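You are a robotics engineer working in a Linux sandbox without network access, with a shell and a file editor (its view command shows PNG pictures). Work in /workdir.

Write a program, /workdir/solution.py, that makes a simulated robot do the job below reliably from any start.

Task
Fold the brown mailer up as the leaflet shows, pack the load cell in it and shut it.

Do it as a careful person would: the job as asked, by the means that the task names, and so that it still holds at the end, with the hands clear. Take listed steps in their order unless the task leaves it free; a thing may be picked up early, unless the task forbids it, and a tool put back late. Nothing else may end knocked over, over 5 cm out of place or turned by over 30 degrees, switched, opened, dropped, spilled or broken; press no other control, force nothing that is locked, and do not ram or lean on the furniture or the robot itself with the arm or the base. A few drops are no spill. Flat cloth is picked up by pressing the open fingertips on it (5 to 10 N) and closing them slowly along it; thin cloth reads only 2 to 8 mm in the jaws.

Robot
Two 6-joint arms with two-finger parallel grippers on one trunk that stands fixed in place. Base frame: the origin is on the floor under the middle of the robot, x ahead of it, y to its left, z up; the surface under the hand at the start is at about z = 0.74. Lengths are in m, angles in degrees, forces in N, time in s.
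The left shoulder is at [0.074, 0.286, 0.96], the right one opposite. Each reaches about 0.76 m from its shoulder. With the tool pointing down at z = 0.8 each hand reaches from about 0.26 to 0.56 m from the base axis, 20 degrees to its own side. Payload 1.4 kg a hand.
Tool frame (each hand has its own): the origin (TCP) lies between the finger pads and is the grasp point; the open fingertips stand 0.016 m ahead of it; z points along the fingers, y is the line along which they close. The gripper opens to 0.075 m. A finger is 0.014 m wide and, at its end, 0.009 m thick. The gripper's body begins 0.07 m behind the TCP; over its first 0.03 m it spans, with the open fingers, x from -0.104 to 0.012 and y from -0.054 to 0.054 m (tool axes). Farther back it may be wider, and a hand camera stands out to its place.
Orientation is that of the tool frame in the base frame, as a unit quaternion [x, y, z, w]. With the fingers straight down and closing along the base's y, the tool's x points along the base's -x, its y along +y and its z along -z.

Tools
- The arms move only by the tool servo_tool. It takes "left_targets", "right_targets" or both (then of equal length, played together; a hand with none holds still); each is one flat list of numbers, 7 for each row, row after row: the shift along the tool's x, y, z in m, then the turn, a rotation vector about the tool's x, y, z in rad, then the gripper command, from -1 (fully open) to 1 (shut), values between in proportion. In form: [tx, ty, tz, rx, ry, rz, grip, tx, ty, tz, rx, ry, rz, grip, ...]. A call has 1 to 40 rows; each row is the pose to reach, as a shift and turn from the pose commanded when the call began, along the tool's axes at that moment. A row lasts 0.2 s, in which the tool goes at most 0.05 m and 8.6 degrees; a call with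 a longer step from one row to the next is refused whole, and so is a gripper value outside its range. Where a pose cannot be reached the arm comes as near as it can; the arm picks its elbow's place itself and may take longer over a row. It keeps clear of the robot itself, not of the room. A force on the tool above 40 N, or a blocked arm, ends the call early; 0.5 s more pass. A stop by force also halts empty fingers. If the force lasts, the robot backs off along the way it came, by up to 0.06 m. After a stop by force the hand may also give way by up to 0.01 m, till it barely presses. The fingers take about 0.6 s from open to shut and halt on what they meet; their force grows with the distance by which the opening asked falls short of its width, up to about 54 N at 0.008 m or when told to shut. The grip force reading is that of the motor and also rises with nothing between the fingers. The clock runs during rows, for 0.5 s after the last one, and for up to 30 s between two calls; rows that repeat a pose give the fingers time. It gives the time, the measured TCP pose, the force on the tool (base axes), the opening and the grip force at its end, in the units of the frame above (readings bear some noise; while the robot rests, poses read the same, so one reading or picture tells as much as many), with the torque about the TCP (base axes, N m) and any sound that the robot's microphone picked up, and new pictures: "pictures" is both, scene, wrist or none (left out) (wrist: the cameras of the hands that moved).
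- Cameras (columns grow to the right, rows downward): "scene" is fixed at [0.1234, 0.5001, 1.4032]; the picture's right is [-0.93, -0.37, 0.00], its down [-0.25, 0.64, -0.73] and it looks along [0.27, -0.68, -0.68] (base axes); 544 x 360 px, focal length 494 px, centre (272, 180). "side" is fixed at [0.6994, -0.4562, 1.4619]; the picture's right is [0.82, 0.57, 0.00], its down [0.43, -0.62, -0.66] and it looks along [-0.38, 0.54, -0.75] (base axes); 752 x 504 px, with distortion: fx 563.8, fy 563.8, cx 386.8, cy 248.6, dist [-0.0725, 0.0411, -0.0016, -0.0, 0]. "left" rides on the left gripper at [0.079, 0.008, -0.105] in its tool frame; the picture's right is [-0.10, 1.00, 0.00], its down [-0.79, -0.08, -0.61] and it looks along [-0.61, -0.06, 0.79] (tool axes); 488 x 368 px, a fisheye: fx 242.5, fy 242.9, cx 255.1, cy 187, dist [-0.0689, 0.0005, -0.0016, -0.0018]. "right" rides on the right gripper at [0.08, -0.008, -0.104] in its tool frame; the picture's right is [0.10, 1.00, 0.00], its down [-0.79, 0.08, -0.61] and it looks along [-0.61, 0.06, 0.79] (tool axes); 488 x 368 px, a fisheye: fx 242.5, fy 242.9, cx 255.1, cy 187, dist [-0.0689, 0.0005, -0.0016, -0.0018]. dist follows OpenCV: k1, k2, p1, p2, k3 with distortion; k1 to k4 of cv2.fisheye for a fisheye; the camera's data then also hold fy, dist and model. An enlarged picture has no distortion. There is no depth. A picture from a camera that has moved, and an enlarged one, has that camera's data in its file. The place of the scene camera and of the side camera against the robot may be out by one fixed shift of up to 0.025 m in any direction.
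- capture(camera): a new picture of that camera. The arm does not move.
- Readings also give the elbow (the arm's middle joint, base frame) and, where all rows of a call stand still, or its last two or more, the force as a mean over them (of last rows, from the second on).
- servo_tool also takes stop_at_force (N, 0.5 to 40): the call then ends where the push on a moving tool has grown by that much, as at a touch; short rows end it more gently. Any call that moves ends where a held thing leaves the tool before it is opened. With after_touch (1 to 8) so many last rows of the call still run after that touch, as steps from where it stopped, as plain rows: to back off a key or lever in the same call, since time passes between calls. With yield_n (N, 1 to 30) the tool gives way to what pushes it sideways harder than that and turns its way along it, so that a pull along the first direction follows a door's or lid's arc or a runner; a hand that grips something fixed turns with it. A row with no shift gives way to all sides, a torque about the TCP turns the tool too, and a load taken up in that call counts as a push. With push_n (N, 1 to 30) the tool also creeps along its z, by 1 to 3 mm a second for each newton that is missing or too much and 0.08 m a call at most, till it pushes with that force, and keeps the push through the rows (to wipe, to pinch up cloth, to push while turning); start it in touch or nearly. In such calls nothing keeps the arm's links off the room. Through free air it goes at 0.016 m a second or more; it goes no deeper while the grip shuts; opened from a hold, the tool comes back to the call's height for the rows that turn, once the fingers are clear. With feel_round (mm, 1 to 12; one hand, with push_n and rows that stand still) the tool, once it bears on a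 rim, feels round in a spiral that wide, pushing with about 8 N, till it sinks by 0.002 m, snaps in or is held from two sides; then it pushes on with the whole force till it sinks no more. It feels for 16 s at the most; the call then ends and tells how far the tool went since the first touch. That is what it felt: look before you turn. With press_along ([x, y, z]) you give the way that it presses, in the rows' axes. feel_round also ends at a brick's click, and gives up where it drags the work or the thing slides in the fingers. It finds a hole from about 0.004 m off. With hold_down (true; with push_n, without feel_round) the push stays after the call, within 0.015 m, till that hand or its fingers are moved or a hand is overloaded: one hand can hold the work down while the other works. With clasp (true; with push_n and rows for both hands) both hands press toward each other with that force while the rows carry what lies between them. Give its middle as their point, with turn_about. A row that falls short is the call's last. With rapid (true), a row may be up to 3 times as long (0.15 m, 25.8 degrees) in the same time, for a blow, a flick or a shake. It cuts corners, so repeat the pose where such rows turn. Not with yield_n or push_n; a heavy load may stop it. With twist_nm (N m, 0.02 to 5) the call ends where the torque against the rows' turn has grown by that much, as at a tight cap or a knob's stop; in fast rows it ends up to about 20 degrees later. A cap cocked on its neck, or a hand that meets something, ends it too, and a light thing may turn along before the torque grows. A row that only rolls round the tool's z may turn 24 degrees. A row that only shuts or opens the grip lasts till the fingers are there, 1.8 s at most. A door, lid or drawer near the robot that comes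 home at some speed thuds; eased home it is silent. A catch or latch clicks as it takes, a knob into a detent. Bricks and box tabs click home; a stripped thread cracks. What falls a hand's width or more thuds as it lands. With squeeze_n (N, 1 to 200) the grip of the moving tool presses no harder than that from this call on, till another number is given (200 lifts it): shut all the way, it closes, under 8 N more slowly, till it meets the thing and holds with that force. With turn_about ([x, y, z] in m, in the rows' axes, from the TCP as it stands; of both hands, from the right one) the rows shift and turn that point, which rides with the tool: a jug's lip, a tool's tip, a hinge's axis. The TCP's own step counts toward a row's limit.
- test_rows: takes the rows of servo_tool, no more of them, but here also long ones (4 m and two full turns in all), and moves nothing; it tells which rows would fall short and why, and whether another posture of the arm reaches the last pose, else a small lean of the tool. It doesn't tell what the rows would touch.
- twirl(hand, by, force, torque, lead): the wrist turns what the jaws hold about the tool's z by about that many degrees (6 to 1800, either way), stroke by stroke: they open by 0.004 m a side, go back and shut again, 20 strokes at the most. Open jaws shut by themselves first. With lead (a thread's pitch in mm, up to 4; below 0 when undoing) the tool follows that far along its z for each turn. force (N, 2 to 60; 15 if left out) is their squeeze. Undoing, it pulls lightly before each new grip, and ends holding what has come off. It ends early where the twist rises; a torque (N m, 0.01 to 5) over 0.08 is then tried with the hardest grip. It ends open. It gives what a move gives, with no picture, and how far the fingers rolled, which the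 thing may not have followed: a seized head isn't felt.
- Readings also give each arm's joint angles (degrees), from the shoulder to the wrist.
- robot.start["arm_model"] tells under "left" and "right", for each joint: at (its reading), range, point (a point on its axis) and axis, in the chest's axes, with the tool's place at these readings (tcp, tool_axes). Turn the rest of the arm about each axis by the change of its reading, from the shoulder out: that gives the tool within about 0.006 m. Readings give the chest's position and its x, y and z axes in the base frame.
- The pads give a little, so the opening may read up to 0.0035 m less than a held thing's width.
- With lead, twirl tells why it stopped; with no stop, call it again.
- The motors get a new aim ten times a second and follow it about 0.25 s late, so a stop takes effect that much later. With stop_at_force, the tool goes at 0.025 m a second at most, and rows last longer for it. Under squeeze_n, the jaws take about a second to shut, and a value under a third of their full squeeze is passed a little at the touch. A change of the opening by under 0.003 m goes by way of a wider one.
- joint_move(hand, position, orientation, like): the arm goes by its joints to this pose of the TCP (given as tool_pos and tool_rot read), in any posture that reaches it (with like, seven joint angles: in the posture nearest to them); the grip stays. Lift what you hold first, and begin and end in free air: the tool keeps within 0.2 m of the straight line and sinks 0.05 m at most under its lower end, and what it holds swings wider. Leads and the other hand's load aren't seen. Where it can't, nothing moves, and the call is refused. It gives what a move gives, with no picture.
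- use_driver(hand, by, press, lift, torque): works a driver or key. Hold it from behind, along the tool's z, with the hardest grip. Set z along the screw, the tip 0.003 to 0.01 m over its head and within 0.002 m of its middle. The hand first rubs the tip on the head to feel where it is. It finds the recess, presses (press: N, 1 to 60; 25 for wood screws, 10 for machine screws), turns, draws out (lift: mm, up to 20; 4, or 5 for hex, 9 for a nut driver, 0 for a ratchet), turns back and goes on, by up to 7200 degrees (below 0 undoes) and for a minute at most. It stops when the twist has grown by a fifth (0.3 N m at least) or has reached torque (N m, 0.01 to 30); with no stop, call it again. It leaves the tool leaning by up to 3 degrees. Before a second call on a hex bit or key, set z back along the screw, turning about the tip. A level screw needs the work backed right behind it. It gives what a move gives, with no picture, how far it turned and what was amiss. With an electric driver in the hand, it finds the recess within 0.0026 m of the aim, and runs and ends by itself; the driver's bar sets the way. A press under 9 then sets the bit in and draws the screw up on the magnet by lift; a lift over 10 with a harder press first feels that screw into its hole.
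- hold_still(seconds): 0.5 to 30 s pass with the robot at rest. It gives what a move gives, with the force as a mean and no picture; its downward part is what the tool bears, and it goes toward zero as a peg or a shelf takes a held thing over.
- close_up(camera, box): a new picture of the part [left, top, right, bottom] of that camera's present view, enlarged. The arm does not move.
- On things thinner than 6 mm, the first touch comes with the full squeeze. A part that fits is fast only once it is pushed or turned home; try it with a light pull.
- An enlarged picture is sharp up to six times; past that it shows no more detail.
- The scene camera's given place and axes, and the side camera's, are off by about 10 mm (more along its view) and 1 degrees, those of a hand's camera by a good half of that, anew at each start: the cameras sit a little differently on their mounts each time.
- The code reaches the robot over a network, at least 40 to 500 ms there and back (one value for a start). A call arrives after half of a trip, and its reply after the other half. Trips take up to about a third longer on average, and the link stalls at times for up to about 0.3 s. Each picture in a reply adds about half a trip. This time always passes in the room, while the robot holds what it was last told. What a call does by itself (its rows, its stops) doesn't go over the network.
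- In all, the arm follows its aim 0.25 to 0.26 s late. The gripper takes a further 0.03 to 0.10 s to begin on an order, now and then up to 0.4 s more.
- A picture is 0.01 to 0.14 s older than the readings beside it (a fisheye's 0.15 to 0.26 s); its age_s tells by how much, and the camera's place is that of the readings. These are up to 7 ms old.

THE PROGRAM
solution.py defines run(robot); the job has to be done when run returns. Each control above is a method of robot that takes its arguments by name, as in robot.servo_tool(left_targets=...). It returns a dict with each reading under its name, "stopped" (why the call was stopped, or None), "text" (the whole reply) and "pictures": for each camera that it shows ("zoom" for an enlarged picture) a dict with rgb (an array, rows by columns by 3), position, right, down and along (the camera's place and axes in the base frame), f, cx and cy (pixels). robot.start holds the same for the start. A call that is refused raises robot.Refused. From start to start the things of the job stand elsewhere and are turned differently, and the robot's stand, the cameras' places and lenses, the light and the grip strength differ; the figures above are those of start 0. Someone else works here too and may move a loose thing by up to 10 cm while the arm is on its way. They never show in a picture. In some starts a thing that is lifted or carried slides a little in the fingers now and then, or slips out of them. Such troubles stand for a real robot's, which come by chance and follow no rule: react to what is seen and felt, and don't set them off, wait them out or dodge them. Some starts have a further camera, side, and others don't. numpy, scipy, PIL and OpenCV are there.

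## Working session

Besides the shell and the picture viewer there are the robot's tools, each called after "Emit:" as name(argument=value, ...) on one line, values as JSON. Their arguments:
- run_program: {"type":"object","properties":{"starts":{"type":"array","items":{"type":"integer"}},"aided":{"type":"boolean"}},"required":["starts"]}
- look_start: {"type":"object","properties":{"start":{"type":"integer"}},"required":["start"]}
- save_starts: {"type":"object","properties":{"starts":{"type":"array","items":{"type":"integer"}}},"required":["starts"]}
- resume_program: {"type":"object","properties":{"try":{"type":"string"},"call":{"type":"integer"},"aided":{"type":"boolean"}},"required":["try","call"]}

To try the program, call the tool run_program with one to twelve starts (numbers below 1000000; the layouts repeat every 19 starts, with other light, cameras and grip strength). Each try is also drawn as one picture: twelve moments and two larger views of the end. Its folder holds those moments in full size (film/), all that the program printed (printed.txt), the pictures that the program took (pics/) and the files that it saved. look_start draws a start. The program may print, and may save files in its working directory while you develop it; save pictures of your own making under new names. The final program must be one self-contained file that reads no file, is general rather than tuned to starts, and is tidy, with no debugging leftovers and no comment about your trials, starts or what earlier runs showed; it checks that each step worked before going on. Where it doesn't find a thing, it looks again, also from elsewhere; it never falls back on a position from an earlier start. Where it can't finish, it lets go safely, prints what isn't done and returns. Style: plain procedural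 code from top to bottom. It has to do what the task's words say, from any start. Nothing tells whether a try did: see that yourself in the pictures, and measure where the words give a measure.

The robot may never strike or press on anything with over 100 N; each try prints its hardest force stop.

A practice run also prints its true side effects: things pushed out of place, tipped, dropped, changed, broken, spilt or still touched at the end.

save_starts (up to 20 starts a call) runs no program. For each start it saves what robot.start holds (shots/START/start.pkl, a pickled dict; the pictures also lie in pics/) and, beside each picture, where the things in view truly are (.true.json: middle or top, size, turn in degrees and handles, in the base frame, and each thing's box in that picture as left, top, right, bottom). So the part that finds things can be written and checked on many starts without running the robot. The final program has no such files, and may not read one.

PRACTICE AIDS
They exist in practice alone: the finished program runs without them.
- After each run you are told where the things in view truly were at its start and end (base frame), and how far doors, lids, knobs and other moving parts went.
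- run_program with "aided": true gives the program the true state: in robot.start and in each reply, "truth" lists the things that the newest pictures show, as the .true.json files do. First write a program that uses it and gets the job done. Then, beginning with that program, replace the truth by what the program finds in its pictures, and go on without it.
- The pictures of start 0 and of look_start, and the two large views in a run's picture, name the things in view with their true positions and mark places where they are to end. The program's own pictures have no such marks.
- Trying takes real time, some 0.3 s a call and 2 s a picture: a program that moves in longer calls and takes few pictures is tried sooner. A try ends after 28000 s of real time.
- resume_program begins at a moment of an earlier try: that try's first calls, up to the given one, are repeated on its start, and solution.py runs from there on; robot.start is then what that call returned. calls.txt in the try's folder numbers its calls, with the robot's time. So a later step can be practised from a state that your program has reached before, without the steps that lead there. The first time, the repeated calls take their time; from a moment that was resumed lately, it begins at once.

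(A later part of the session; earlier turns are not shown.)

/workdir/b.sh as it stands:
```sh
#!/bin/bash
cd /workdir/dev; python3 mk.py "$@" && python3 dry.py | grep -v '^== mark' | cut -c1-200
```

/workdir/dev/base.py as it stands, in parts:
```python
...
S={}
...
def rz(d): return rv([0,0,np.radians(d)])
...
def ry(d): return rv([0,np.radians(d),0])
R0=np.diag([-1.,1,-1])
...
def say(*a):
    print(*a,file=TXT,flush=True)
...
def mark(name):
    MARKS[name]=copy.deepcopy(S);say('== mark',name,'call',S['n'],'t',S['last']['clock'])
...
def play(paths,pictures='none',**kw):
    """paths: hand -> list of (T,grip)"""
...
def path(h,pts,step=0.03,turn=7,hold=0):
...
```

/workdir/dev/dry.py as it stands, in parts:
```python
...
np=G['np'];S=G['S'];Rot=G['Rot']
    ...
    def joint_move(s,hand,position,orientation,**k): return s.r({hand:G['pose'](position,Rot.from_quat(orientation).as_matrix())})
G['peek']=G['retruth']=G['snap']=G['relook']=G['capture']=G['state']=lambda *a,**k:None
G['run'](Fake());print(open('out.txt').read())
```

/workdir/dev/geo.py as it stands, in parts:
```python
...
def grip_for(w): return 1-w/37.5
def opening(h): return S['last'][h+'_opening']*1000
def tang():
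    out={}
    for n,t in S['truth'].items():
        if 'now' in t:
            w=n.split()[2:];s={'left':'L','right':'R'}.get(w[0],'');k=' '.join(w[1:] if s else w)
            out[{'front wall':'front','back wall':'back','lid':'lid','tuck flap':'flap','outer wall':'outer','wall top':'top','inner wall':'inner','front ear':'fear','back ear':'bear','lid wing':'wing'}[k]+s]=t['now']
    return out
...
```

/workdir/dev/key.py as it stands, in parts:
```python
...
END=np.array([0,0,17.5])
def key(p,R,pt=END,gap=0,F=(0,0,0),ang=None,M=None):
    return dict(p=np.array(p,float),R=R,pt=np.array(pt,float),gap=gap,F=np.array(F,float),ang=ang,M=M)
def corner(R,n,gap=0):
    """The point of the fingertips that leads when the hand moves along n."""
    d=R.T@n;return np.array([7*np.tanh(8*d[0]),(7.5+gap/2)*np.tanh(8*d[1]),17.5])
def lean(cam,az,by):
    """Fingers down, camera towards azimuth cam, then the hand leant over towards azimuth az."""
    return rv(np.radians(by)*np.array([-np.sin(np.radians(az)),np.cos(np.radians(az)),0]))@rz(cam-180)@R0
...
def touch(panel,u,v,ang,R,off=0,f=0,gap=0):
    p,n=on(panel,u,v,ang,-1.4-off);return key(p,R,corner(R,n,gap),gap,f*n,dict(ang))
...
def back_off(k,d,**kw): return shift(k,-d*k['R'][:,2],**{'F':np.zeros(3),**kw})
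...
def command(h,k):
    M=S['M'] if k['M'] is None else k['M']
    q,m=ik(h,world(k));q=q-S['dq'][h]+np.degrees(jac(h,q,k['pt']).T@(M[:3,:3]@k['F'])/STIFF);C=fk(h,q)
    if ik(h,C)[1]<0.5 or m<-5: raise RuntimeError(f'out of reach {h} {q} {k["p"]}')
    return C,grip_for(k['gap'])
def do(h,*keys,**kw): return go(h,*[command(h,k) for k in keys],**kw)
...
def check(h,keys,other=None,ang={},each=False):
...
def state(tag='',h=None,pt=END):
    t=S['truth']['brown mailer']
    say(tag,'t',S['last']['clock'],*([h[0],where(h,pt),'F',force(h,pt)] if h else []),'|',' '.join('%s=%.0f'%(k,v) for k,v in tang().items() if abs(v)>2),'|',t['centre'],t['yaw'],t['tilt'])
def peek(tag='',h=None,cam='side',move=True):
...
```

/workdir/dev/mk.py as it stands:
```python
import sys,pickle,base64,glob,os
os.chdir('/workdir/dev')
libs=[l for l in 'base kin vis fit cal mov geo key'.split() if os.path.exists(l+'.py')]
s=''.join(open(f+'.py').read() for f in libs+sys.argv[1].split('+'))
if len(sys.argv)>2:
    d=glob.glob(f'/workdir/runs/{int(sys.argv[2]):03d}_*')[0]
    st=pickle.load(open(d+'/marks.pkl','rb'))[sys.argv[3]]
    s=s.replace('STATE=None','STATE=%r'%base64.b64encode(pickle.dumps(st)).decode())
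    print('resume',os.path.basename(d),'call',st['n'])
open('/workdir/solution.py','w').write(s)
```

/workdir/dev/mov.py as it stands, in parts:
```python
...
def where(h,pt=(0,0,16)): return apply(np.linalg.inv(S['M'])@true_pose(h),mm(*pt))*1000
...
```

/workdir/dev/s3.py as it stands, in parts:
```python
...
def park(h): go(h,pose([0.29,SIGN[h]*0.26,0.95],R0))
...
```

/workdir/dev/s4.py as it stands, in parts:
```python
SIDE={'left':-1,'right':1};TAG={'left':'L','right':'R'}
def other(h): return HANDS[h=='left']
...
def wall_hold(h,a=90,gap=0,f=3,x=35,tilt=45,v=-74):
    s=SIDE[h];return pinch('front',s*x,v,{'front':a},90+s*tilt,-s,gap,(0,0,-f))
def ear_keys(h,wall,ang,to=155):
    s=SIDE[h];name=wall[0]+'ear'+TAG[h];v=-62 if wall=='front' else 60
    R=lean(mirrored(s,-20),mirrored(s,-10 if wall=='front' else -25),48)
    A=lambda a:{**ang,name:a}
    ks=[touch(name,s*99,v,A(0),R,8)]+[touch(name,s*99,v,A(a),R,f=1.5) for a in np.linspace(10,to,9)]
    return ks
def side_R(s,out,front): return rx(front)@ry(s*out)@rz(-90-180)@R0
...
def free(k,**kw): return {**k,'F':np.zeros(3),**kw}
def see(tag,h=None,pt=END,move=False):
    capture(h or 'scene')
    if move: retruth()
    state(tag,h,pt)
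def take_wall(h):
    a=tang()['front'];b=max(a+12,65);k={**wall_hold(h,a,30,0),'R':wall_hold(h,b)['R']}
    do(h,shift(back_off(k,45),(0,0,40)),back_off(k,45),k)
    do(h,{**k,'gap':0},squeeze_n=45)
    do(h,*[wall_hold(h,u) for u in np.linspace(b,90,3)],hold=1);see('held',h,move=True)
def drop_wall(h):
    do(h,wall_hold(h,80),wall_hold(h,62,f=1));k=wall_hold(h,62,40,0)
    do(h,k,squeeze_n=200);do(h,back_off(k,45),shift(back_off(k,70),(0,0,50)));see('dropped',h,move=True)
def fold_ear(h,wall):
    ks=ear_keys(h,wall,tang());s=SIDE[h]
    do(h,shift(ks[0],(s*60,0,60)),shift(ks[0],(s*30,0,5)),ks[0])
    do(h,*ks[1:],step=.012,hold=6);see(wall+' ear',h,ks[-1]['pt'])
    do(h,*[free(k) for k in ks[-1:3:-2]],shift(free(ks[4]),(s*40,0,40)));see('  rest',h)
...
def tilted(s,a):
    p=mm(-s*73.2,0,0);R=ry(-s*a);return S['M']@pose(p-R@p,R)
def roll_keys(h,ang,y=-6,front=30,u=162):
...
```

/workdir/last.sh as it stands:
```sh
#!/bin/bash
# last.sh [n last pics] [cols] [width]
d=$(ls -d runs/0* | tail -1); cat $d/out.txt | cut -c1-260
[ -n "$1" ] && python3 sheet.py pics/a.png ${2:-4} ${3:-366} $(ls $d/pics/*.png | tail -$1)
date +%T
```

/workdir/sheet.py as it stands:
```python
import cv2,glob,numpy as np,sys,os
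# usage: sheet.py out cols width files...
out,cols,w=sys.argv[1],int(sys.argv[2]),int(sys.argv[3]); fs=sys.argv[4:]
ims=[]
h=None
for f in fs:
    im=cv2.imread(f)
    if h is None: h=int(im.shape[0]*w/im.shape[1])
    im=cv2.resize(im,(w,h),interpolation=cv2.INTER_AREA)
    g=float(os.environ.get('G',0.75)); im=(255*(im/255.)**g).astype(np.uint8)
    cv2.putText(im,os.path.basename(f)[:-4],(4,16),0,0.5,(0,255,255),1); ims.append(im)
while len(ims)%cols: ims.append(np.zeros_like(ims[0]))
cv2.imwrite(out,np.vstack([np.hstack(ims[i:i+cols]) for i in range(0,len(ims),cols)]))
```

View /workdir/pics/a.png

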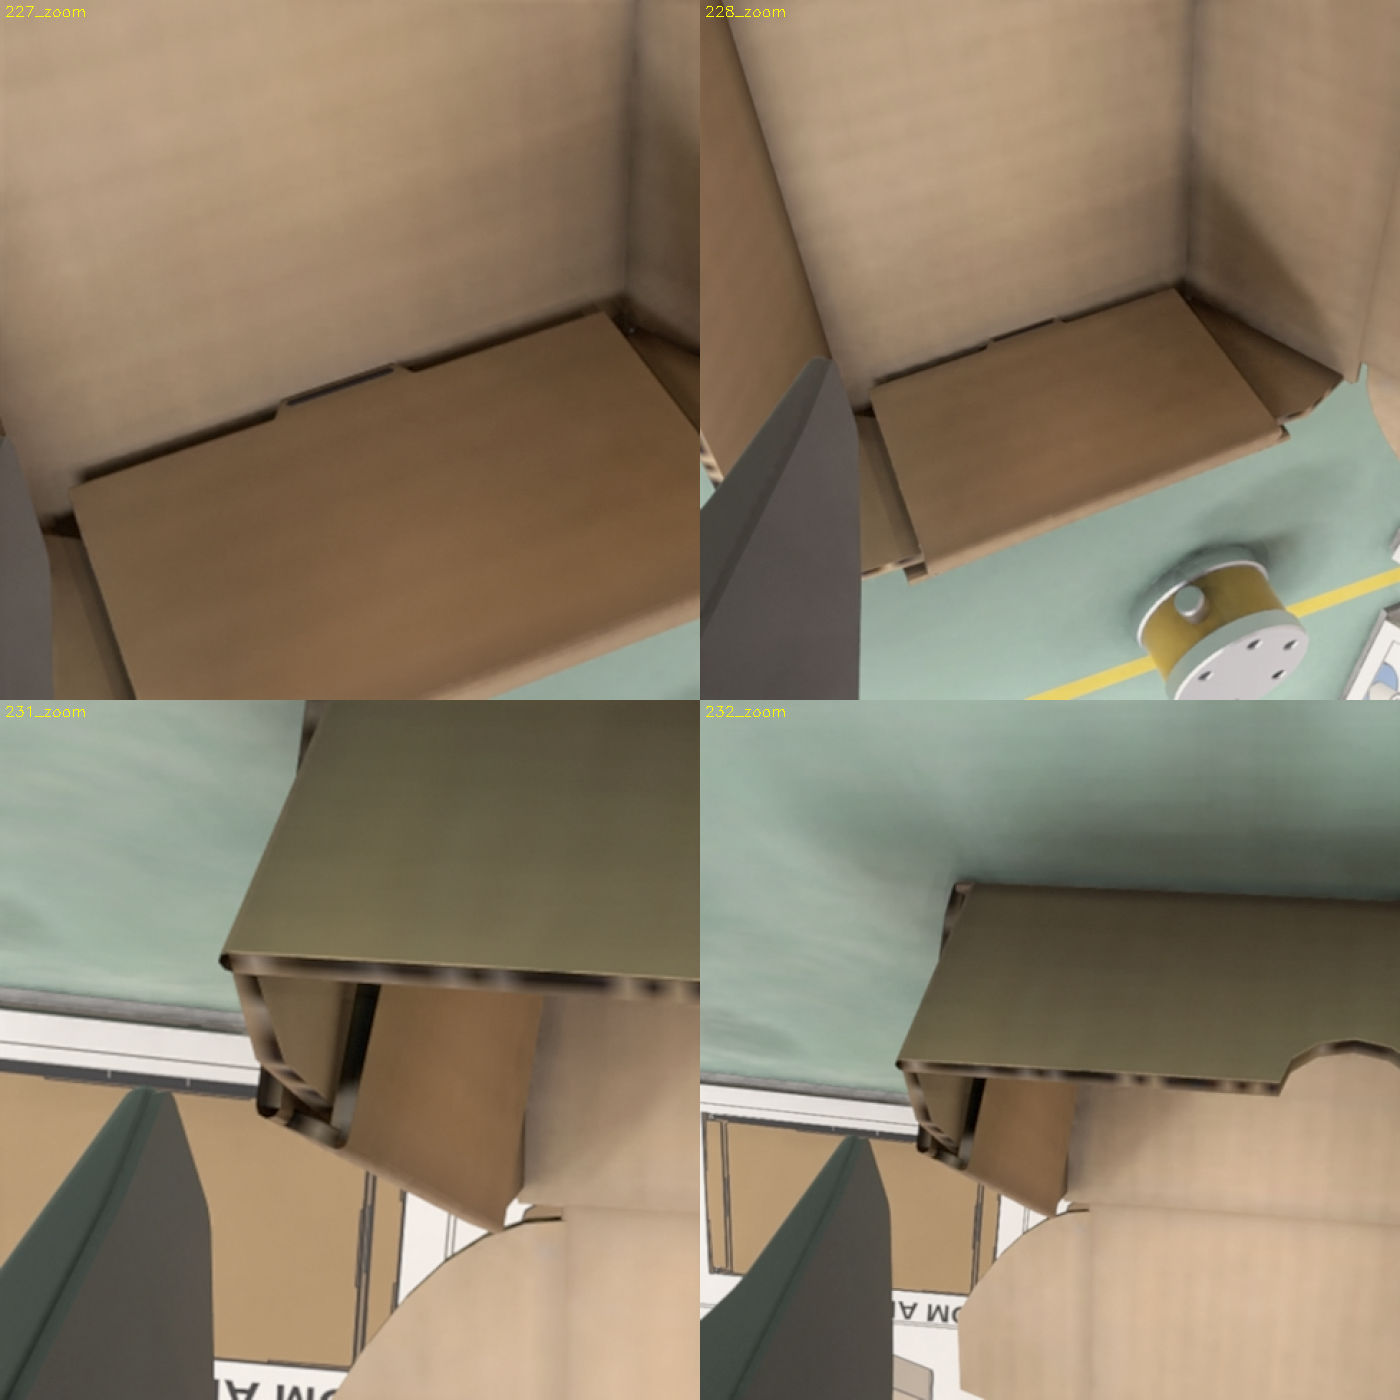

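```bash
cd /workdir; sed -i "s/G\['peek'\]=/G['zoom']=G['peek']=/" dev/dry.py; sed -i "s/'%s=%.0f'%(k,v) for k,v in tang().items() if abs(v)>2/'%s=%.0f'%(k,v) for k,v in tang().items() if abs(v)>2 and (not S.get('only') or k in S['only'])/" dev/key.py
cat > dev/e15.py <<'E'
def main():
    h='right';o='left';S['only']=['outerR','topR','innerR','front','back']
    R=side_R(1,0,25);P=lambda z,gap,x=69.7,F=(0,0,0):key((x,-2,z),R,END,gap,F)
    do(h,P(70,30),P(10,30))
    do(h,P(10,0),squeeze_n=3,hold=5);see('3N %.1f'%opening(h),h)
    do(h,P(10,0),squeeze_n=10,hold=5);see('10N %.1f'%opening(h),h)
    do(h,P(10,0),squeeze_n=200,hold=5);see('54N %.1f'%opening(h),h)
    do(h,P(10,0),squeeze_n=2,hold=5);see('2N %.1f'%opening(h),h)
    do(h,P(10,30),squeeze_n=200,hold=1);see('open',h)
    do(h,P(70,30))
    R=side_R(1,0,0);Q=lambda z,f=0:key((67.5,-12,z),R,END,0,(0,0,-f))
    R=side_R(1,0,12);Q=lambda z,f=0:key((67.5,0,z),R,(0,0,17.5),0,(0,0,-f))
    do(h,Q(75));do(h,Q(56))
    for f in (5,10,16,24): do(h,Q(54,f),step=.005,hold=2);see('press %d'%f,h)
    do(h,Q(55),Q(90));see('up',h)
E
./b.sh s1+s3+s4+e15 36 sideR
```

```text
resume 036_start10 call 154
DRY 166 {'rtable': -5}
  File "solution.py", line 33, in run
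  File "solution.py", line 616, in main
  File "solution.py", line 429, in do
  File "solution.py", line 427, in command
    if ik(h,C)[1]<0.5 or m<-5: raise RuntimeError(f'out of reach {h} {q} {k["p"]}')
RuntimeError: out of reach right [40.4 75.3 13.  80.3 93.3 31.9] [67.5  0.  90. ]
```

Emit:
resume_program(try="036_start10", call=154, aided=true)

```text
start 10: the program ran to its end; ended at 306 s after 22 calls; force stops 0; side effects: cell box front is still touched; cell box right inner is still touched; picture: runs/039_start10/film.png
truly, at the start (base frame, m): brown mailer middle [0.4, 0.043, 0.741], turned -73.0 degrees; load cell middle [0.547, -0.141, 0.758], turned 27.0 degrees; brown mailer inside top [0.404, 0.044, 0.743], turned -73.0 degrees; brown mailer left front ear middle [0.31, 0.108, 0.741], turned to -0.0 degrees (shut 90.0, open 0.0); red cable nut middle [0.435, -0.377, 0.897], turned -90.0 degrees; brown mailer left outer wall middle [0.371, 0.137, 0.741], turned to -0.0 degrees (shut 90.0, open 0.0); cable bushing middle [0.435, -0.377, 0.881], turned -90.0 degrees; brown mailer left wall top middle [0.363, 0.163, 0.741], turned to -0.0 degrees (shut 90.0, open 0.0); brown mailer front wall middle [0.335, 0.023, 0.741], turned to 0.0 degrees (shut 90.0, open 0.0); blue head plate middle [0.435, -0.377, 0.869], turned -90.0 degrees; brown mailer left inner wall middle [0.355, 0.189, 0.741], turned to -0.0 degrees (shut 90.0, open 0.0); rubber middle [0.435, -0.377, 0.855], turned -90.0 degrees; neck disc middle [0.435, -0.377, 0.842], turned -90.0 degrees; brown mailer left back ear middle [0.438, 0.148, 0.741], turned to 0.0 degrees (shut 90.0, open 0.0); rubber middle [0.435, -0.377, 0.83], turned -90.0 degrees;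 brown mailer back wall middle [0.466, 0.064, 0.741], turned to -0.0 degrees (shut 90.0, open 0.0)
truly, at the end (base frame, m): brown mailer middle [0.464, 0.116, 0.742], turned -82.0 degrees; load cell middle [0.544, -0.101, 0.758], turned 30.0 degrees; brown mailer inside top [0.468, 0.116, 0.743], turned -82.0 degrees; brown mailer right inner wall middle [0.475, 0.042, 0.79], turned to 82.7 degrees (shut 90.0, open 0.0); brown mailer left front ear middle [0.426, 0.185, 0.766], turned to 76.0 degrees (shut 90.0, open 0.0); brown mailer right front ear middle [0.447, 0.044, 0.766], turned to 94.3 degrees (shut 90.0, open 0.0); brown mailer right wall top middle [0.479, 0.018, 0.786], turned to 39.2 degrees (shut 90.0, open 0.0); brown mailer right outer wall middle [0.477, 0.03, 0.762], turned to 58.3 degrees (shut 90.0, open 0.0); brown mailer front wall middle [0.419, 0.109, 0.766], turned to 85.7 degrees (shut 90.0, open 0.0); brown mailer right back ear middle [0.512, 0.051, 0.77], turned to 86.1 degrees (shut 90.0, open 0.0); brown mailer left outer wall middle [0.45, 0.213, 0.743], turned to 0.9 degrees (shut 90.0, open 0.0); brown mailer left wall top middle [0.446, 0.24, 0.744], turned to 1.3 degrees (shut 90.0, open 0.0); brown mailer back wall middle [0.519, 0.124, 0.764], turned to 63.7 degrees (shut 90.0, open 0.0); brown mailer right lid wing middle [0.56, 0.049, 0.823], turned to 0.1 degrees (shut 90.0, open 0.0); brown mailer left back ear middle [0.505, 0.211, 0.763], turned to 0.9 degrees (shut 90.0, open 0.0); brown mailer left inner wall middle [0.442, 0.267, 0.745], turned to 0.3 degrees (shut 90.0, open 0.0)
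truly, parts that move: brown mailer left front ear turns from 90 (shut) to 0 (open) degrees: -0 at the start, -0 to 76 on the way, 76 at the end; brown mailer left outer wall turns from 90 (shut) to 0 (open) degrees: -0 at the start, -0 to 1 on the way, 0.9 at the end; brown mailer left wall top turns from 90 (shut) to 0 (open) degrees: -0 at the start, -0 to 1.3 on the way, 1.3 at the end; brown mailer front wall turns from 90 (shut) to 0 (open) degrees: 0 at the start, 0 to 86.4 on the way, 85.7 at the end; brown mailer left inner wall turns from 90 (shut) to 0 (open) degrees: -0 at the start, -0 to 0.3 on the way, 0.3 at the end; brown mailer left back ear turns from 90 (shut) to 0 (open) degrees: 0 at the start, 0 to 0.9 on the way, 0.9 at the end; brown mailer back wall turns from 90 (shut) to 0 (open) degrees: -0 at the start, -0 to 63.8 on the way, 63.7 at the end; brown mailer right wall top turns from 90 (shut) to 0 (open) degrees: 70.1 at the start, 39.2 to 73 on the way, 39.2 at the end
```

```bash
cd /workdir; ./last.sh 6 3 488
```

```text
3N 8.0 t 285.1 r [72.4  8.2 50.2] F [ -3.9   4.5 -12.7] | front=85 back=64 outerR=90 topR=73 innerR=88 | [0.465, 0.116, 0.742] -82.0 0
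10N 8.0 t 287.1 r [72.3  8.2 50.2] F [ -3.9   4.4 -12.6] | front=85 back=64 outerR=90 topR=73 innerR=88 | [0.465, 0.116, 0.742] -82.0 0
54N 6.6 t 289.1 r [72.3  8.2 50.2] F [ -3.9   4.4 -12.6] | front=85 back=64 outerR=91 topR=71 innerR=100 | [0.465, 0.116, 0.742] -82.0 0
2N 7.5 t 291.1 r [72.1  8.3 50.2] F [ -3.9   4.4 -12.6] | front=85 back=64 outerR=91 topR=71 innerR=100 | [0.465, 0.116, 0.742] -82.0 0
open t 292.6 r [69.3  9.  49.9] F [ -3.5   4.3 -12.2] | front=85 back=64 outerR=82 topR=61 innerR=64 | [0.465, 0.116, 0.742] -82.0 0
press 5 t 297.9 r [65.4 -2.5 52.9] F [ 0.2 -0.1 -4.6] | front=85 back=64 outerR=53 topR=53 innerR=69 | [0.465, 0.116, 0.742] -82.0 0
press 10 t 300.1 r [64.2 -3.1 50.8] F [ 0.3  0.  -9. ] | front=85 back=64 outerR=56 topR=48 innerR=74 | [0.465, 0.116, 0.742] -82.0 0
press 16 t 302.5 r [63.6 -3.2 49.2] F [  0.2  -0.1 -14.5] | front=86 back=64 outerR=57 topR=42 innerR=79 | [0.465, 0.116, 0.742] -82.0 0
press 24 t 305.3 r [63.8 -4.6 45.7] F [  0.   -0.3 -21.6] | front=86 back=64 outerR=58 topR=39 innerR=83 | [0.464, 0.116, 0.742] -82.0 0
  File "solution.py", line 33, in run
  File "solution.py", line 616, in main
  File "solution.py", line 429, in do
  File "solution.py", line 427, in command
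    if ik(h,C)[1]<0.5 or m<-5: raise RuntimeError(f'out of reach {h} {q} {k["p"]}')
RuntimeError: out of reach right [40.4 75.3 13.  80.3 93.3 31.9] [67.5  0.  90. ]
== mark end call 176 t 305.3
09:41:36
```

```bash
cd /workdir; ./last.sh 9 3 488 >/dev/null; python3 - <<'E'
import pickle
L=pickle.load(open('runs/039_start10/log.pkl','rb'))
for n,r,c,_ in L[:4]:
    if 'right_tool_pos' in r: print(n,r['right_tool_pos'],c['right'][:3,3],r['right_opening'],r['right_wrist_force'])
E
```

```text
155 [0.4514, 0.0552, 0.8085] [0.45067231 0.05247716 0.76846503] 0.0304 [-2.5, -1.8, 14.1]
156 [0.4602, 0.0511, 0.8081] [0.45067231 0.05247716 0.76846503] 0.008 [-5.7, -4.2, 12.0]
158 [0.4602, 0.0512, 0.8081] [0.45067231 0.05247716 0.76846503] 0.008 [-4.5, -4.0, 12.1]
```

View /workdir/pics/a.png

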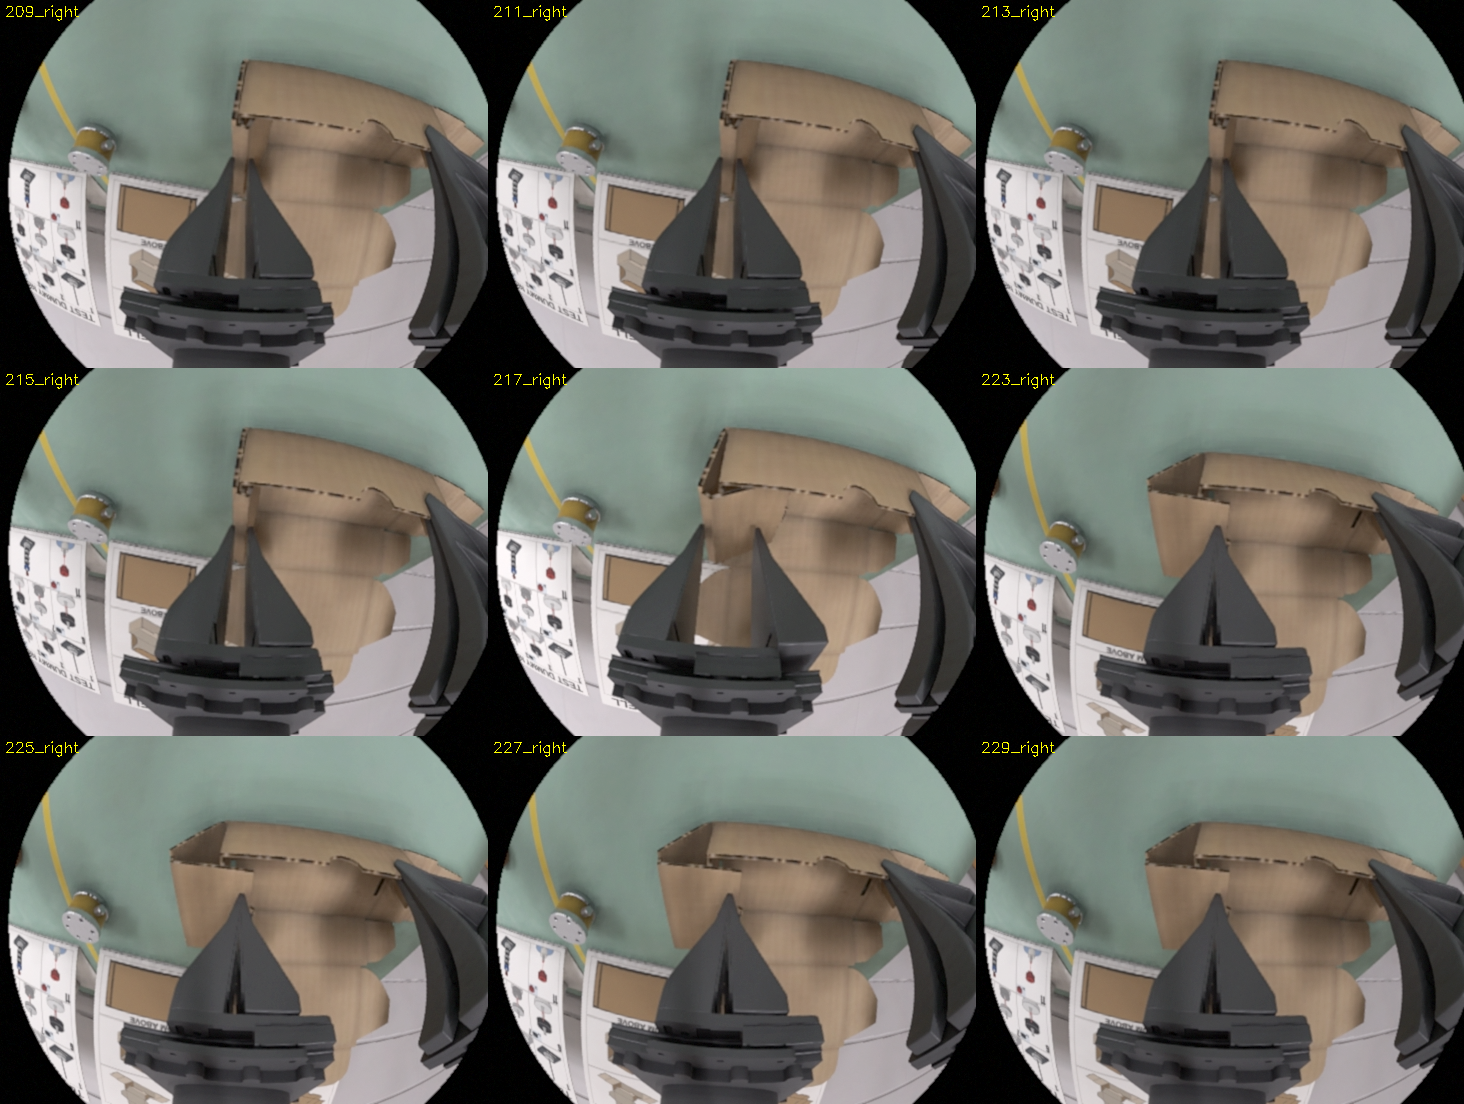

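```bash
cd /workdir; python3 - <<'E'
import cv2,numpy as np
im=cv2.imread('runs/038_start10/pics/227_zoom.png');print(im.shape)
h,w=im.shape[:2];c=im[int(h*.44):int(h*.66),int(w*.33):int(w*.66)]
c=(255*(c/255.)**.6).astype(np.uint8)
cv2.imwrite('pics/a.png',cv2.resize(c,None,fx=6,fy=6,interpolation=cv2.INTER_CUBIC))
E
```

```text
(488, 488, 3)
```

View /workdir/pics/a.png

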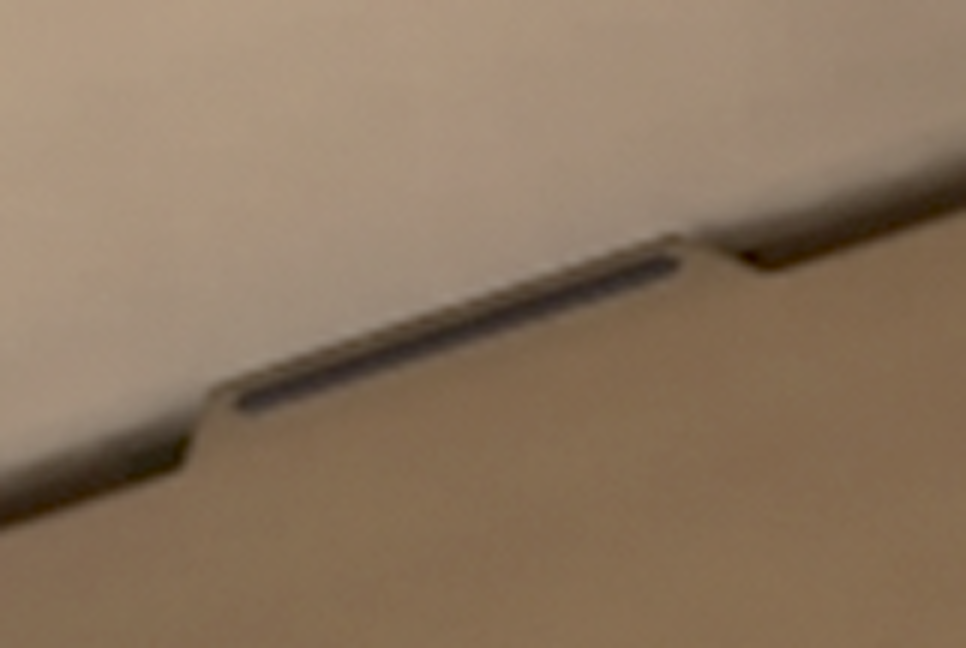

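```bash
cd /workdir; sed -i "s/'%s=%.0f'%(k,v) for k,v in tang().items() if abs(v)>2 and/('%s=%.1f' if S.get('only') else '%s=%.0f')%(k,v) for k,v in tang().items() if abs(v)>2 and/" dev/key.py
cat > dev/e15.py <<'E'
def main():
    h='right';o='left';s=1;S['only']=['outerR','topR','innerR','front','back']
    A={**tang(),'front':76};S['grip'][h]=grip_for(16)
    ks=roll_keys(h,A);k=free(ks[-1])
    do(h,{**k,'gap':0},step=.008,hold=5,squeeze_n=3);see('3N %.1f'%opening(h),h);mark('astride')
    do(h,{**k,'gap':0},step=.008,hold=5,squeeze_n=1);see('1N %.1f'%opening(h),h)
    p=where(h);p[0]=69.7
    P=lambda out,f=0:key(p,side_R(1,out,30),END,0,(0,0,-f))
    do(h,P(0,4),hold=5,squeeze_n=10);see('10N %.1f'%opening(h),h)
    for out in (-5,-10,-15,0):
        do(h,P(out,4),hold=2);see('out %d %.1f'%(out,opening(h)),h)
    do(h,{**P(0),'gap':30},squeeze_n=200,hold=1);see('open',h)
E
./b.sh s1+s3+s4+e15 35 end
```

```text
resume 035_start10 call 145
DRY 150 {'hands': -2}
```

Emit:
resume_program(try="035_start10", call=145, aided=true)

```text
start 10: the program ran to its end; ended at 288 s after 17 calls; force stops 0; side effects: cell box front is still touched; picture: runs/040_start10/film.png
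truly, at the start (base frame, m): brown mailer middle [0.4, 0.043, 0.741], turned -73.0 degrees; load cell middle [0.547, -0.141, 0.758], turned 27.0 degrees; brown mailer inside top [0.404, 0.044, 0.743], turned -73.0 degrees; brown mailer left front ear middle [0.31, 0.108, 0.741], turned to -0.0 degrees (shut 90.0, open 0.0); red cable nut middle [0.435, -0.377, 0.897], turned -90.0 degrees; brown mailer left outer wall middle [0.371, 0.137, 0.741], turned to -0.0 degrees (shut 90.0, open 0.0); cable bushing middle [0.435, -0.377, 0.881], turned -90.0 degrees; brown mailer left wall top middle [0.363, 0.163, 0.741], turned to -0.0 degrees (shut 90.0, open 0.0); brown mailer front wall middle [0.335, 0.023, 0.741], turned to 0.0 degrees (shut 90.0, open 0.0); blue head plate middle [0.435, -0.377, 0.869], turned -90.0 degrees; brown mailer left inner wall middle [0.355, 0.189, 0.741], turned to -0.0 degrees (shut 90.0, open 0.0); rubber middle [0.435, -0.377, 0.855], turned -90.0 degrees; neck disc middle [0.435, -0.377, 0.842], turned -90.0 degrees; brown mailer left back ear middle [0.438, 0.148, 0.741], turned to 0.0 degrees (shut 90.0, open 0.0); rubber middle [0.435, -0.377, 0.83], turned -90.0 degrees; brown mailer back wall middle [0.466, 0.064, 0.741], turned to -0.0 degrees (shut 90.0, open 0.0)
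truly, at the end (base frame, m): brown mailer middle [0.458, 0.111, 0.742], turned -83.0 degrees; load cell middle [0.544, -0.101, 0.758], turned 30.0 degrees; brown mailer right inner wall middle [0.466, 0.046, 0.768], turned to 97.7 degrees (shut 90.0, open 0.0); brown mailer right outer wall middle [0.467, 0.038, 0.767], turned to 89.4 degrees (shut 90.0, open 0.0); brown mailer right wall top middle [0.466, 0.042, 0.792], turned to 81.3 degrees (shut 90.0, open 0.0); brown mailer left front ear middle [0.421, 0.182, 0.766], turned to 76.0 degrees (shut 90.0, open 0.0); brown mailer right back ear middle [0.504, 0.046, 0.771], turned to 89.0 degrees (shut 90.0, open 0.0); brown mailer front wall middle [0.412, 0.106, 0.766], turned to 86.3 degrees (shut 90.0, open 0.0); brown mailer left outer wall middle [0.445, 0.209, 0.742], turned to 1.0 degrees (shut 90.0, open 0.0); brown mailer left wall top middle [0.442, 0.236, 0.742], turned to 1.3 degrees (shut 90.0, open 0.0); brown mailer back wall middle [0.512, 0.118, 0.764], turned to 63.8 degrees (shut 90.0, open 0.0); brown mailer left back ear middle [0.5, 0.206, 0.762], turned to 0.9 degrees (shut 90.0, open 0.0); brown mailer left inner wall middle [0.438, 0.263, 0.744], turned to 0.3 degrees (shut 90.0, open 0.0); brown mailer right lid wing middle [0.552, 0.044, 0.824], turned to 0.1 degrees (shut 90.0, open 0.0); brown mailer lid middle [0.542, 0.122, 0.824], turned to -0.3 degrees (shut 90.0, open 0.0); brown mailer left lid wing middle [0.532, 0.201, 0.824], turned to 0.8 degrees (shut 90.0, open 0.0)
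truly, parts that move: brown mailer left front ear turns from 90 (shut) to 0 (open) degrees: -0 at the start, -0 to 76 on the way, 76 at the end; brown mailer left outer wall turns from 90 (shut) to 0 (open) degrees: -0 at the start, -0 to 1 on the way, 1 at the end; brown mailer left wall top turns from 90 (shut) to 0 (open) degrees: -0 at the start, -0 to 1.3 on the way, 1.3 at the end; brown mailer front wall turns from 90 (shut) to 0 (open) degrees: 0 at the start, 0 to 86.6 on the way, 86.3 at the end; brown mailer left inner wall turns from 90 (shut) to 0 (open) degrees: -0 at the start, -0 to 0.4 on the way, 0.3 at the end; brown mailer left back ear turns from 90 (shut) to 0 (open) degrees: 0 at the start, 0 to 0.9 on the way, 0.9 at the end; brown mailer back wall turns from 90 (shut) to 0 (open) degrees: -0 at the start, -0 to 63.8 on the way, 63.8 at the end; brown mailer right front ear turns from 90 (shut) to 0 (open) degrees: 89.2 at the start, 89.2 to 89.6 on the way, 89.6 at the end
```

```bash
cd /workdir; ./last.sh 6 3 488
```

```text
3N 13.9 t 275.0 r [75.  -3.9 18.8] F [-0.4 -0.3 -0.3] | front=86.6 back=63.8 outerR=90.2 topR=71.6 innerR=100.5 | [0.458, 0.111, 0.742] -82.0 0
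== mark astride call 147 t 275.0
1N 9.3 t 277.6 r [76.8 -3.9 18.6] F [-0.8 -0.3 -0.4] | front=86.6 back=63.8 outerR=90.5 topR=69.3 innerR=110.7 | [0.458, 0.111, 0.742] -82.0 0
10N 8.9 t 279.6 r [76.6 -4.7 17.6] F [-0.7 -0.4 -3.6] | front=86.6 back=63.8 outerR=90.5 topR=69.6 innerR=110.4 | [0.458, 0.112, 0.742] -83.0 0
out -5 11.5 t 281.5 r [78.1 -5.1 17.1] F [-0.6 -0.4 -3.4] | front=86.5 back=63.8 outerR=90.5 topR=76.8 innerR=103.6 | [0.458, 0.112, 0.742] -83.0 0
!! heard click
out -10 15.0 t 282.9 r [79.4 -5.6 16.6] F [-0.7 -0.2 -3.3] | front=86.5 back=63.8 outerR=90.5 topR=79.8 innerR=100.7 | [0.457, 0.112, 0.742] -83.0 0
out -15 16.6 t 284.3 r [80.  -5.7 16.7] F [ 0.4 -1.3 -2.5] | front=86.5 back=63.8 outerR=90.5 topR=79.9 innerR=100.6 | [0.457, 0.112, 0.742] -83.0 0
STOP stopped in row 5 (right hand): the held thing left the tool; the commanded pose is now the measured one
out 0 9.0 t 286.7 r [77.  -9.5  7.2] F [ 0.1 -1.3 -0.4] | front=86.3 back=63.8 outerR=90.5 topR=81.9 innerR=98.6 | [0.458, 0.111, 0.742] -83.0 0
open t 287.9 r [72.7 -8.1 11.9] F [ 0.3 -0.8  2.3] | front=86.3 back=63.8 outerR=89.4 topR=81.3 innerR=97.7 | [0.458, 0.111, 0.742] -83.0 0
== mark end call 162 t 287.9
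09:45:21
```

```bash
cd /workdir; cat >> dev/s4.py <<'E'
def fold_side(h):
    o=other(h);s=SIDE[h];A={**tang(),'front':76};ks=roll_keys(h,A);R=ks[0]['R'];pt=corner(R,[0,0,-1])
    do(h,key((s*215,-8,80),R,pt),key((s*205,-8,4),R,pt))
    H=wall_hold(o,76)
    do(o,H,{**H,'M':tilted(s,11)},hold=1)
    do(h,key((s*166,-8,4),R,pt))
    play({o:path(o,[command(o,H)],.01),h:path(h,[command(h,ks[0])],.01)})
    do(h,*ks[1:4],step=.015,hold=1);see('up',h)
    do(o,wall_hold(o,88))
    do(h,*ks[4:],step=.008,hold=1);see('rolled',h)
    k=free(ks[-1]);do(h,{**k,'gap':0},hold=3,squeeze_n=10)
    p=where(h);p[0]=s*69.7
    P=lambda out,f=0:key(p,side_R(s,out,30),END,0,(0,0,-f))
    do(h,P(0,4),P(-12,4),turn=3,hold=2);see('seated %.1f'%opening(h),h)
    do(h,{**P(-6),'gap':34},squeeze_n=200);do(h,{**back_off(P(0),70),'gap':34},hold=1);see('out',h)
E
sed -i "s/ks=\[touch(name,s\*99,v,A(0),R,8)\]/ks=[touch(name,s*99,v+4*(wall=='back'),A(0),R,8 if wall=='front' else 16)]/" dev/s4.py
cat > dev/e15.py <<'E'
def main():
    h='right';o='left';S['only']=None
    do(h,key((69,-35,75),side_R(1,0,30),END,30));park(h);drop_wall(o);park(o);mark('oneside')
    take_wall('right');fold_ear('left','back');mark('earsL');fold_side('left');mark('sideL')
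    park('left');drop_wall('right');park('right');mark('tray')
E
./b.sh s1+s3+s4+e15 40 end
```

```text
resume 040_start10 call 162
DRY 171 {'ltable': 5}
DRY 175 {'rtable': 2}
DRY 176 {'rtable': 2}
```

Emit:
resume_program(try="040_start10", call=162, aided=true)

```text
start 10: the program ran to its end; ended at 353 s after 37 calls; force stops 0; side effects: none; picture: runs/041_start10/film.png
truly, at the start (base frame, m): brown mailer middle [0.4, 0.043, 0.741], turned -73.0 degrees; load cell middle [0.547, -0.141, 0.758], turned 27.0 degrees; brown mailer inside top [0.404, 0.044, 0.743], turned -73.0 degrees; brown mailer left front ear middle [0.31, 0.108, 0.741], turned to -0.0 degrees (shut 90.0, open 0.0); red cable nut middle [0.435, -0.377, 0.897], turned -90.0 degrees; brown mailer left outer wall middle [0.371, 0.137, 0.741], turned to -0.0 degrees (shut 90.0, open 0.0); cable bushing middle [0.435, -0.377, 0.881], turned -90.0 degrees; brown mailer left wall top middle [0.363, 0.163, 0.741], turned to -0.0 degrees (shut 90.0, open 0.0); brown mailer front wall middle [0.335, 0.023, 0.741], turned to 0.0 degrees (shut 90.0, open 0.0); blue head plate middle [0.435, -0.377, 0.869], turned -90.0 degrees; brown mailer left inner wall middle [0.355, 0.189, 0.741], turned to -0.0 degrees (shut 90.0, open 0.0); rubber middle [0.435, -0.377, 0.855], turned -90.0 degrees; neck disc middle [0.435, -0.377, 0.842], turned -90.0 degrees; brown mailer left back ear middle [0.438, 0.148, 0.741], turned to 0.0 degrees (shut 90.0, open 0.0); rubber middle [0.435, -0.377, 0.83], turned -90.0 degrees; brown mailer back wall middle [0.466, 0.064, 0.741], turned to -0.0 degrees (shut 90.0, open 0.0)
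truly, at the end (base frame, m): brown mailer middle [0.449, 0.112, 0.741], turned -76.0 degrees; load cell middle [0.544, -0.101, 0.758], turned 30.0 degrees; brown mailer inside top [0.453, 0.113, 0.743], turned -76.0 degrees; red cable nut middle [0.435, -0.377, 0.897], turned -90.0 degrees; cable bushing middle [0.435, -0.377, 0.881], turned -90.0 degrees; blue head plate middle [0.435, -0.377, 0.869], turned -90.0 degrees; rubber middle [0.435, -0.377, 0.855], turned -90.0 degrees; brown mailer left inner wall middle [0.428, 0.194, 0.8], turned to 38.5 degrees (shut 90.0, open 0.0); neck disc middle [0.435, -0.377, 0.842], turned -90.0 degrees; brown mailer left wall top middle [0.423, 0.213, 0.782], turned to 53.7 degrees (shut 90.0, open 0.0); rubber middle [0.435, -0.377, 0.83], turned -90.0 degrees; neck disc middle [0.435, -0.377, 0.817], turned -90.0 degrees; brown mailer left front ear middle [0.401, 0.177, 0.767], turned to 76.6 degrees (shut 90.0, open 0.0); rubber middle [0.435, -0.377, 0.805], turned -90.0 degrees; brown mailer left outer wall middle [0.427, 0.199, 0.76], turned to 49.8 degrees (shut 90.0, open 0.0); neck disc middle [0.435, -0.377, 0.792], turned -90.0 degrees
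truly, parts that move: brown mailer left front ear turns from 90 (shut) to 0 (open) degrees: -0 at the start, -0 to 90.1 on the way, 76.6 at the end; brown mailer left outer wall turns from 90 (shut) to 0 (open) degrees: -0 at the start, -0 to 90.5 on the way, 49.8 at the end; brown mailer left wall top turns from 90 (shut) to 0 (open) degrees: -0 at the start, -0 to 95.8 on the way, 53.7 at the end; brown mailer front wall turns from 90 (shut) to 0 (open) degrees: 0 at the start, 0 to 89.5 on the way, 79.3 at the end; brown mailer left inner wall turns from 90 (shut) to 0 (open) degrees: -0 at the start, -0 to 70.6 on the way, 38.5 at the end; brown mailer left back ear turns from 90 (shut) to 0 (open) degrees: 0 at the start, 0 to 143.1 on the way, 77.4 at the end; brown mailer back wall turns from 90 (shut) to 0 (open) degrees: -0 at the start, -0 to 63.8 on the way, 62.4 at the end; brown mailer right front ear turns from 90 (shut) to 0 (open) degrees: 89.2 at the start, 89.2 to 90 on the way, 89.2 at the end
```

```bash
cd /workdir; ./last.sh 9 3 488
```

```text
dropped t 296.9 l [-87.5 -77.9 126.9] F [-1.3 -1.  -0.6] | fearL=76 front=79 back=63 outerR=89 fearR=90 bearR=89 topR=82 innerR=98 | [0.46, 0.107, 0.741] -82.0 0
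== mark oneside call 169 t 300.7
held t 308.4 r [ 33.4 -46.1  31.5] F [ 0.4  0.3 -2.8] | fearL=76 front=89 back=63 outerR=89 fearR=89 bearR=89 topR=82 innerR=98 | [0.457, 0.11, 0.741] -79.0 0
back ear t 316.7 l [-38.6  49.9  37.6] F [ 1.8  2.2 -4.9] | fearL=76 front=89 bearL=143 back=63 outerR=89 fearR=89 bearR=89 topR=82 innerR=98 | [0.457, 0.11, 0.741] -79.0 0
  rest t 318.7 l [-123.4   39.7   70.3] F [-1.7 -0.7 -0.7] | fearL=76 front=89 bearL=77 back=63 outerR=89 fearR=89 bearR=89 topR=82 innerR=98 | [0.457, 0.11, 0.741] -79.0 0
== mark earsL call 178 t 318.7
up t 328.7 l [-88.6  -0.7  90.8] F [-0.8 -0.5 -1.1] | fearL=84 outerL=72 topL=7 front=79 innerL=6 bearL=79 back=63 outerR=89 fearR=89 bearR=89 topR=82 innerR=98 | [0.455, 0.111, 0.744] -77.0 3
rolled t 335.8 l [-62.5   7.2  33.2] F [-2.3  1.1 -5.9] | fearL=89 outerL=89 topL=96 front=87 innerL=64 bearL=89 back=63 outerR=89 fearR=89 bearR=89 topR=82 innerR=98 | [0.453, 0.113, 0.742] -76.0 0
seated 17.2 t 339.6 l [-63.6   5.4  37. ] F [-1.6  0.6 -4.9] | fearL=90 outerL=90 topL=89 front=87 innerL=71 bearL=90 back=63 outerR=89 fearR=89 bearR=89 topR=82 innerR=98 | [0.451, 0.114, 0.742] -76.0 0
out t 342.2 l [-65.1 -21.5 104.2] F [-0.6 -0.  -2.6] | fearL=83 outerL=50 topL=54 front=87 innerL=39 bearL=77 back=63 outerR=89 fearR=89 bearR=89 topR=82 innerR=98 | [0.454, 0.112, 0.742] -76.0 0
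== mark sideL call 193 t 342.2
dropped t 348.8 r [ 83.2 -80.9 117.1] F [ 1.4 -1.   1.8] | fearL=77 outerL=50 topL=54 front=79 innerL=38 bearL=77 back=62 outerR=89 fearR=89 bearR=89 topR=82 innerR=98 | [0.449, 0.112, 0.741] -76.0 0
== mark tray call 199 t 353.2
== mark end call 199 t 353.2
09:49:54
```

```bash
cd /workdir; python3 - <<'E'
s=open('dev/s4.py').read()
s=s[:s.index('def fold_side')]+'''def fold_side(h):
    o=other(h);s=SIDE[h];A={**tang(),'front':76};ks=roll_keys(h,A);R=ks[0]['R'];pt=corner(R,[0,0,-1])
    do(h,key((s*215,-8,80),R,pt),key((s*205,-8,4),R,pt))
    H=wall_hold(o,76)
    do(o,H,{**H,'M':tilted(s,11)},hold=1)
    do(h,key((s*166,-8,4),R,pt))
    play({o:path(o,[command(o,H)],.01),h:path(h,[command(h,ks[0])],.01)})
    do(h,*ks[1:4],step=.015,hold=1)
    do(o,wall_hold(o,88),hold=1);see('up',h,move=True)
    do(h,*ks[4:9],step=.008,hold=1);see('over',h);mark('over')
    P=lambda out,gap,z=12,f=0,x=76:key((s*x,-4,z),side_R(s,out,30),(0,s*np.sign(side_R(s,0,30)[0,1])*gap/2,17.5),gap,(0,0,-f))
    do(h,P(28,46,12,2),P(15,42,12,2),P(5,38,12,1),step=.008,turn=4,hold=2);see('down %.1f'%opening(h),h)
    do(h,P(0,10,12,0,74.6),step=.004,hold=1);see('shut %.1f'%opening(h),h)
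    p=where(h);p[0]=s*69.7
    P=lambda out,f=0:key(p,side_R(s,out,30),END,0,(0,0,-f))
    do(h,P(0,4),hold=2,squeeze_n=10)
    do(h,P(-12,4),turn=3,hold=2);see('seated %.1f'%opening(h),h)
    do(h,{**P(-6),'gap':34},squeeze_n=200);do(h,{**back_off(P(0),70),'gap':34},hold=1);see('out',h)
'''
open('dev/s4.py','w').write(s)
E
cat > dev/e15.py <<'E'
def main():
    S['only']=['outerL','topL','innerL','front','back','topR','lid']
    fold_side('left');mark('sideL')
    h='left';R=lean(-90,180,55);R=side_R(-1,55,20)
    for i,b in enumerate((63,70,76,82,88,93)):
        k=touch('lid',-45,135,{'back':b},ry(-60)@rz(-180)@R0,off=18 if i==0 else 0,f=0 if i==0 else 1.5)
        say(check(h,[k],wall_hold('right')))
    park('left');drop_wall('right');park('right');mark('tray')
E
./b.sh s1+s3+s4+e15 41 earsL
```

```text
resume 041_start10 call 178
DRY 179 {'rtable': 2}
DRY 180 {'rtable': 2}
DRY 188 {'hands': -2}
lreach=20@0 ldeck=180@0 ltable=8@0 l_wingL=-1@0 rreach=48@0 rdeck=158@0 rtable=40@0 r_innerR=40@0 hands=142@0
lreach=20@0 ldeck=187@0 ltable=21@0 l_wingL=-1@0 rreach=48@0 rdeck=158@0 rtable=40@0 r_innerR=40@0 hands=119@0
lreach=19@0 ldeck=187@0 ltable=24@0 l_wingL=-1@0 rreach=48@0 rdeck=158@0 rtable=40@0 r_innerR=40@0 hands=112@0
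lreach=19@0 ldeck=187@0 ltable=27@0 l_wingL=-1@0 rreach=48@0 rdeck=158@0 rtable=40@0 r_innerR=40@0 hands=105@0
lreach=18@0 ldeck=185@0 ltable=32@0 l_wingL=-1@0 rreach=48@0 rdeck=158@0 rtable=40@0 r_wingR=36@0 hands=95@0
lreach=17@0 ldeck=184@0 ltable=35@0 l_wingL=-1@0 rreach=48@0 rdeck=158@0 rtable=40@0 r_flap=23@0 hands=87@0
```

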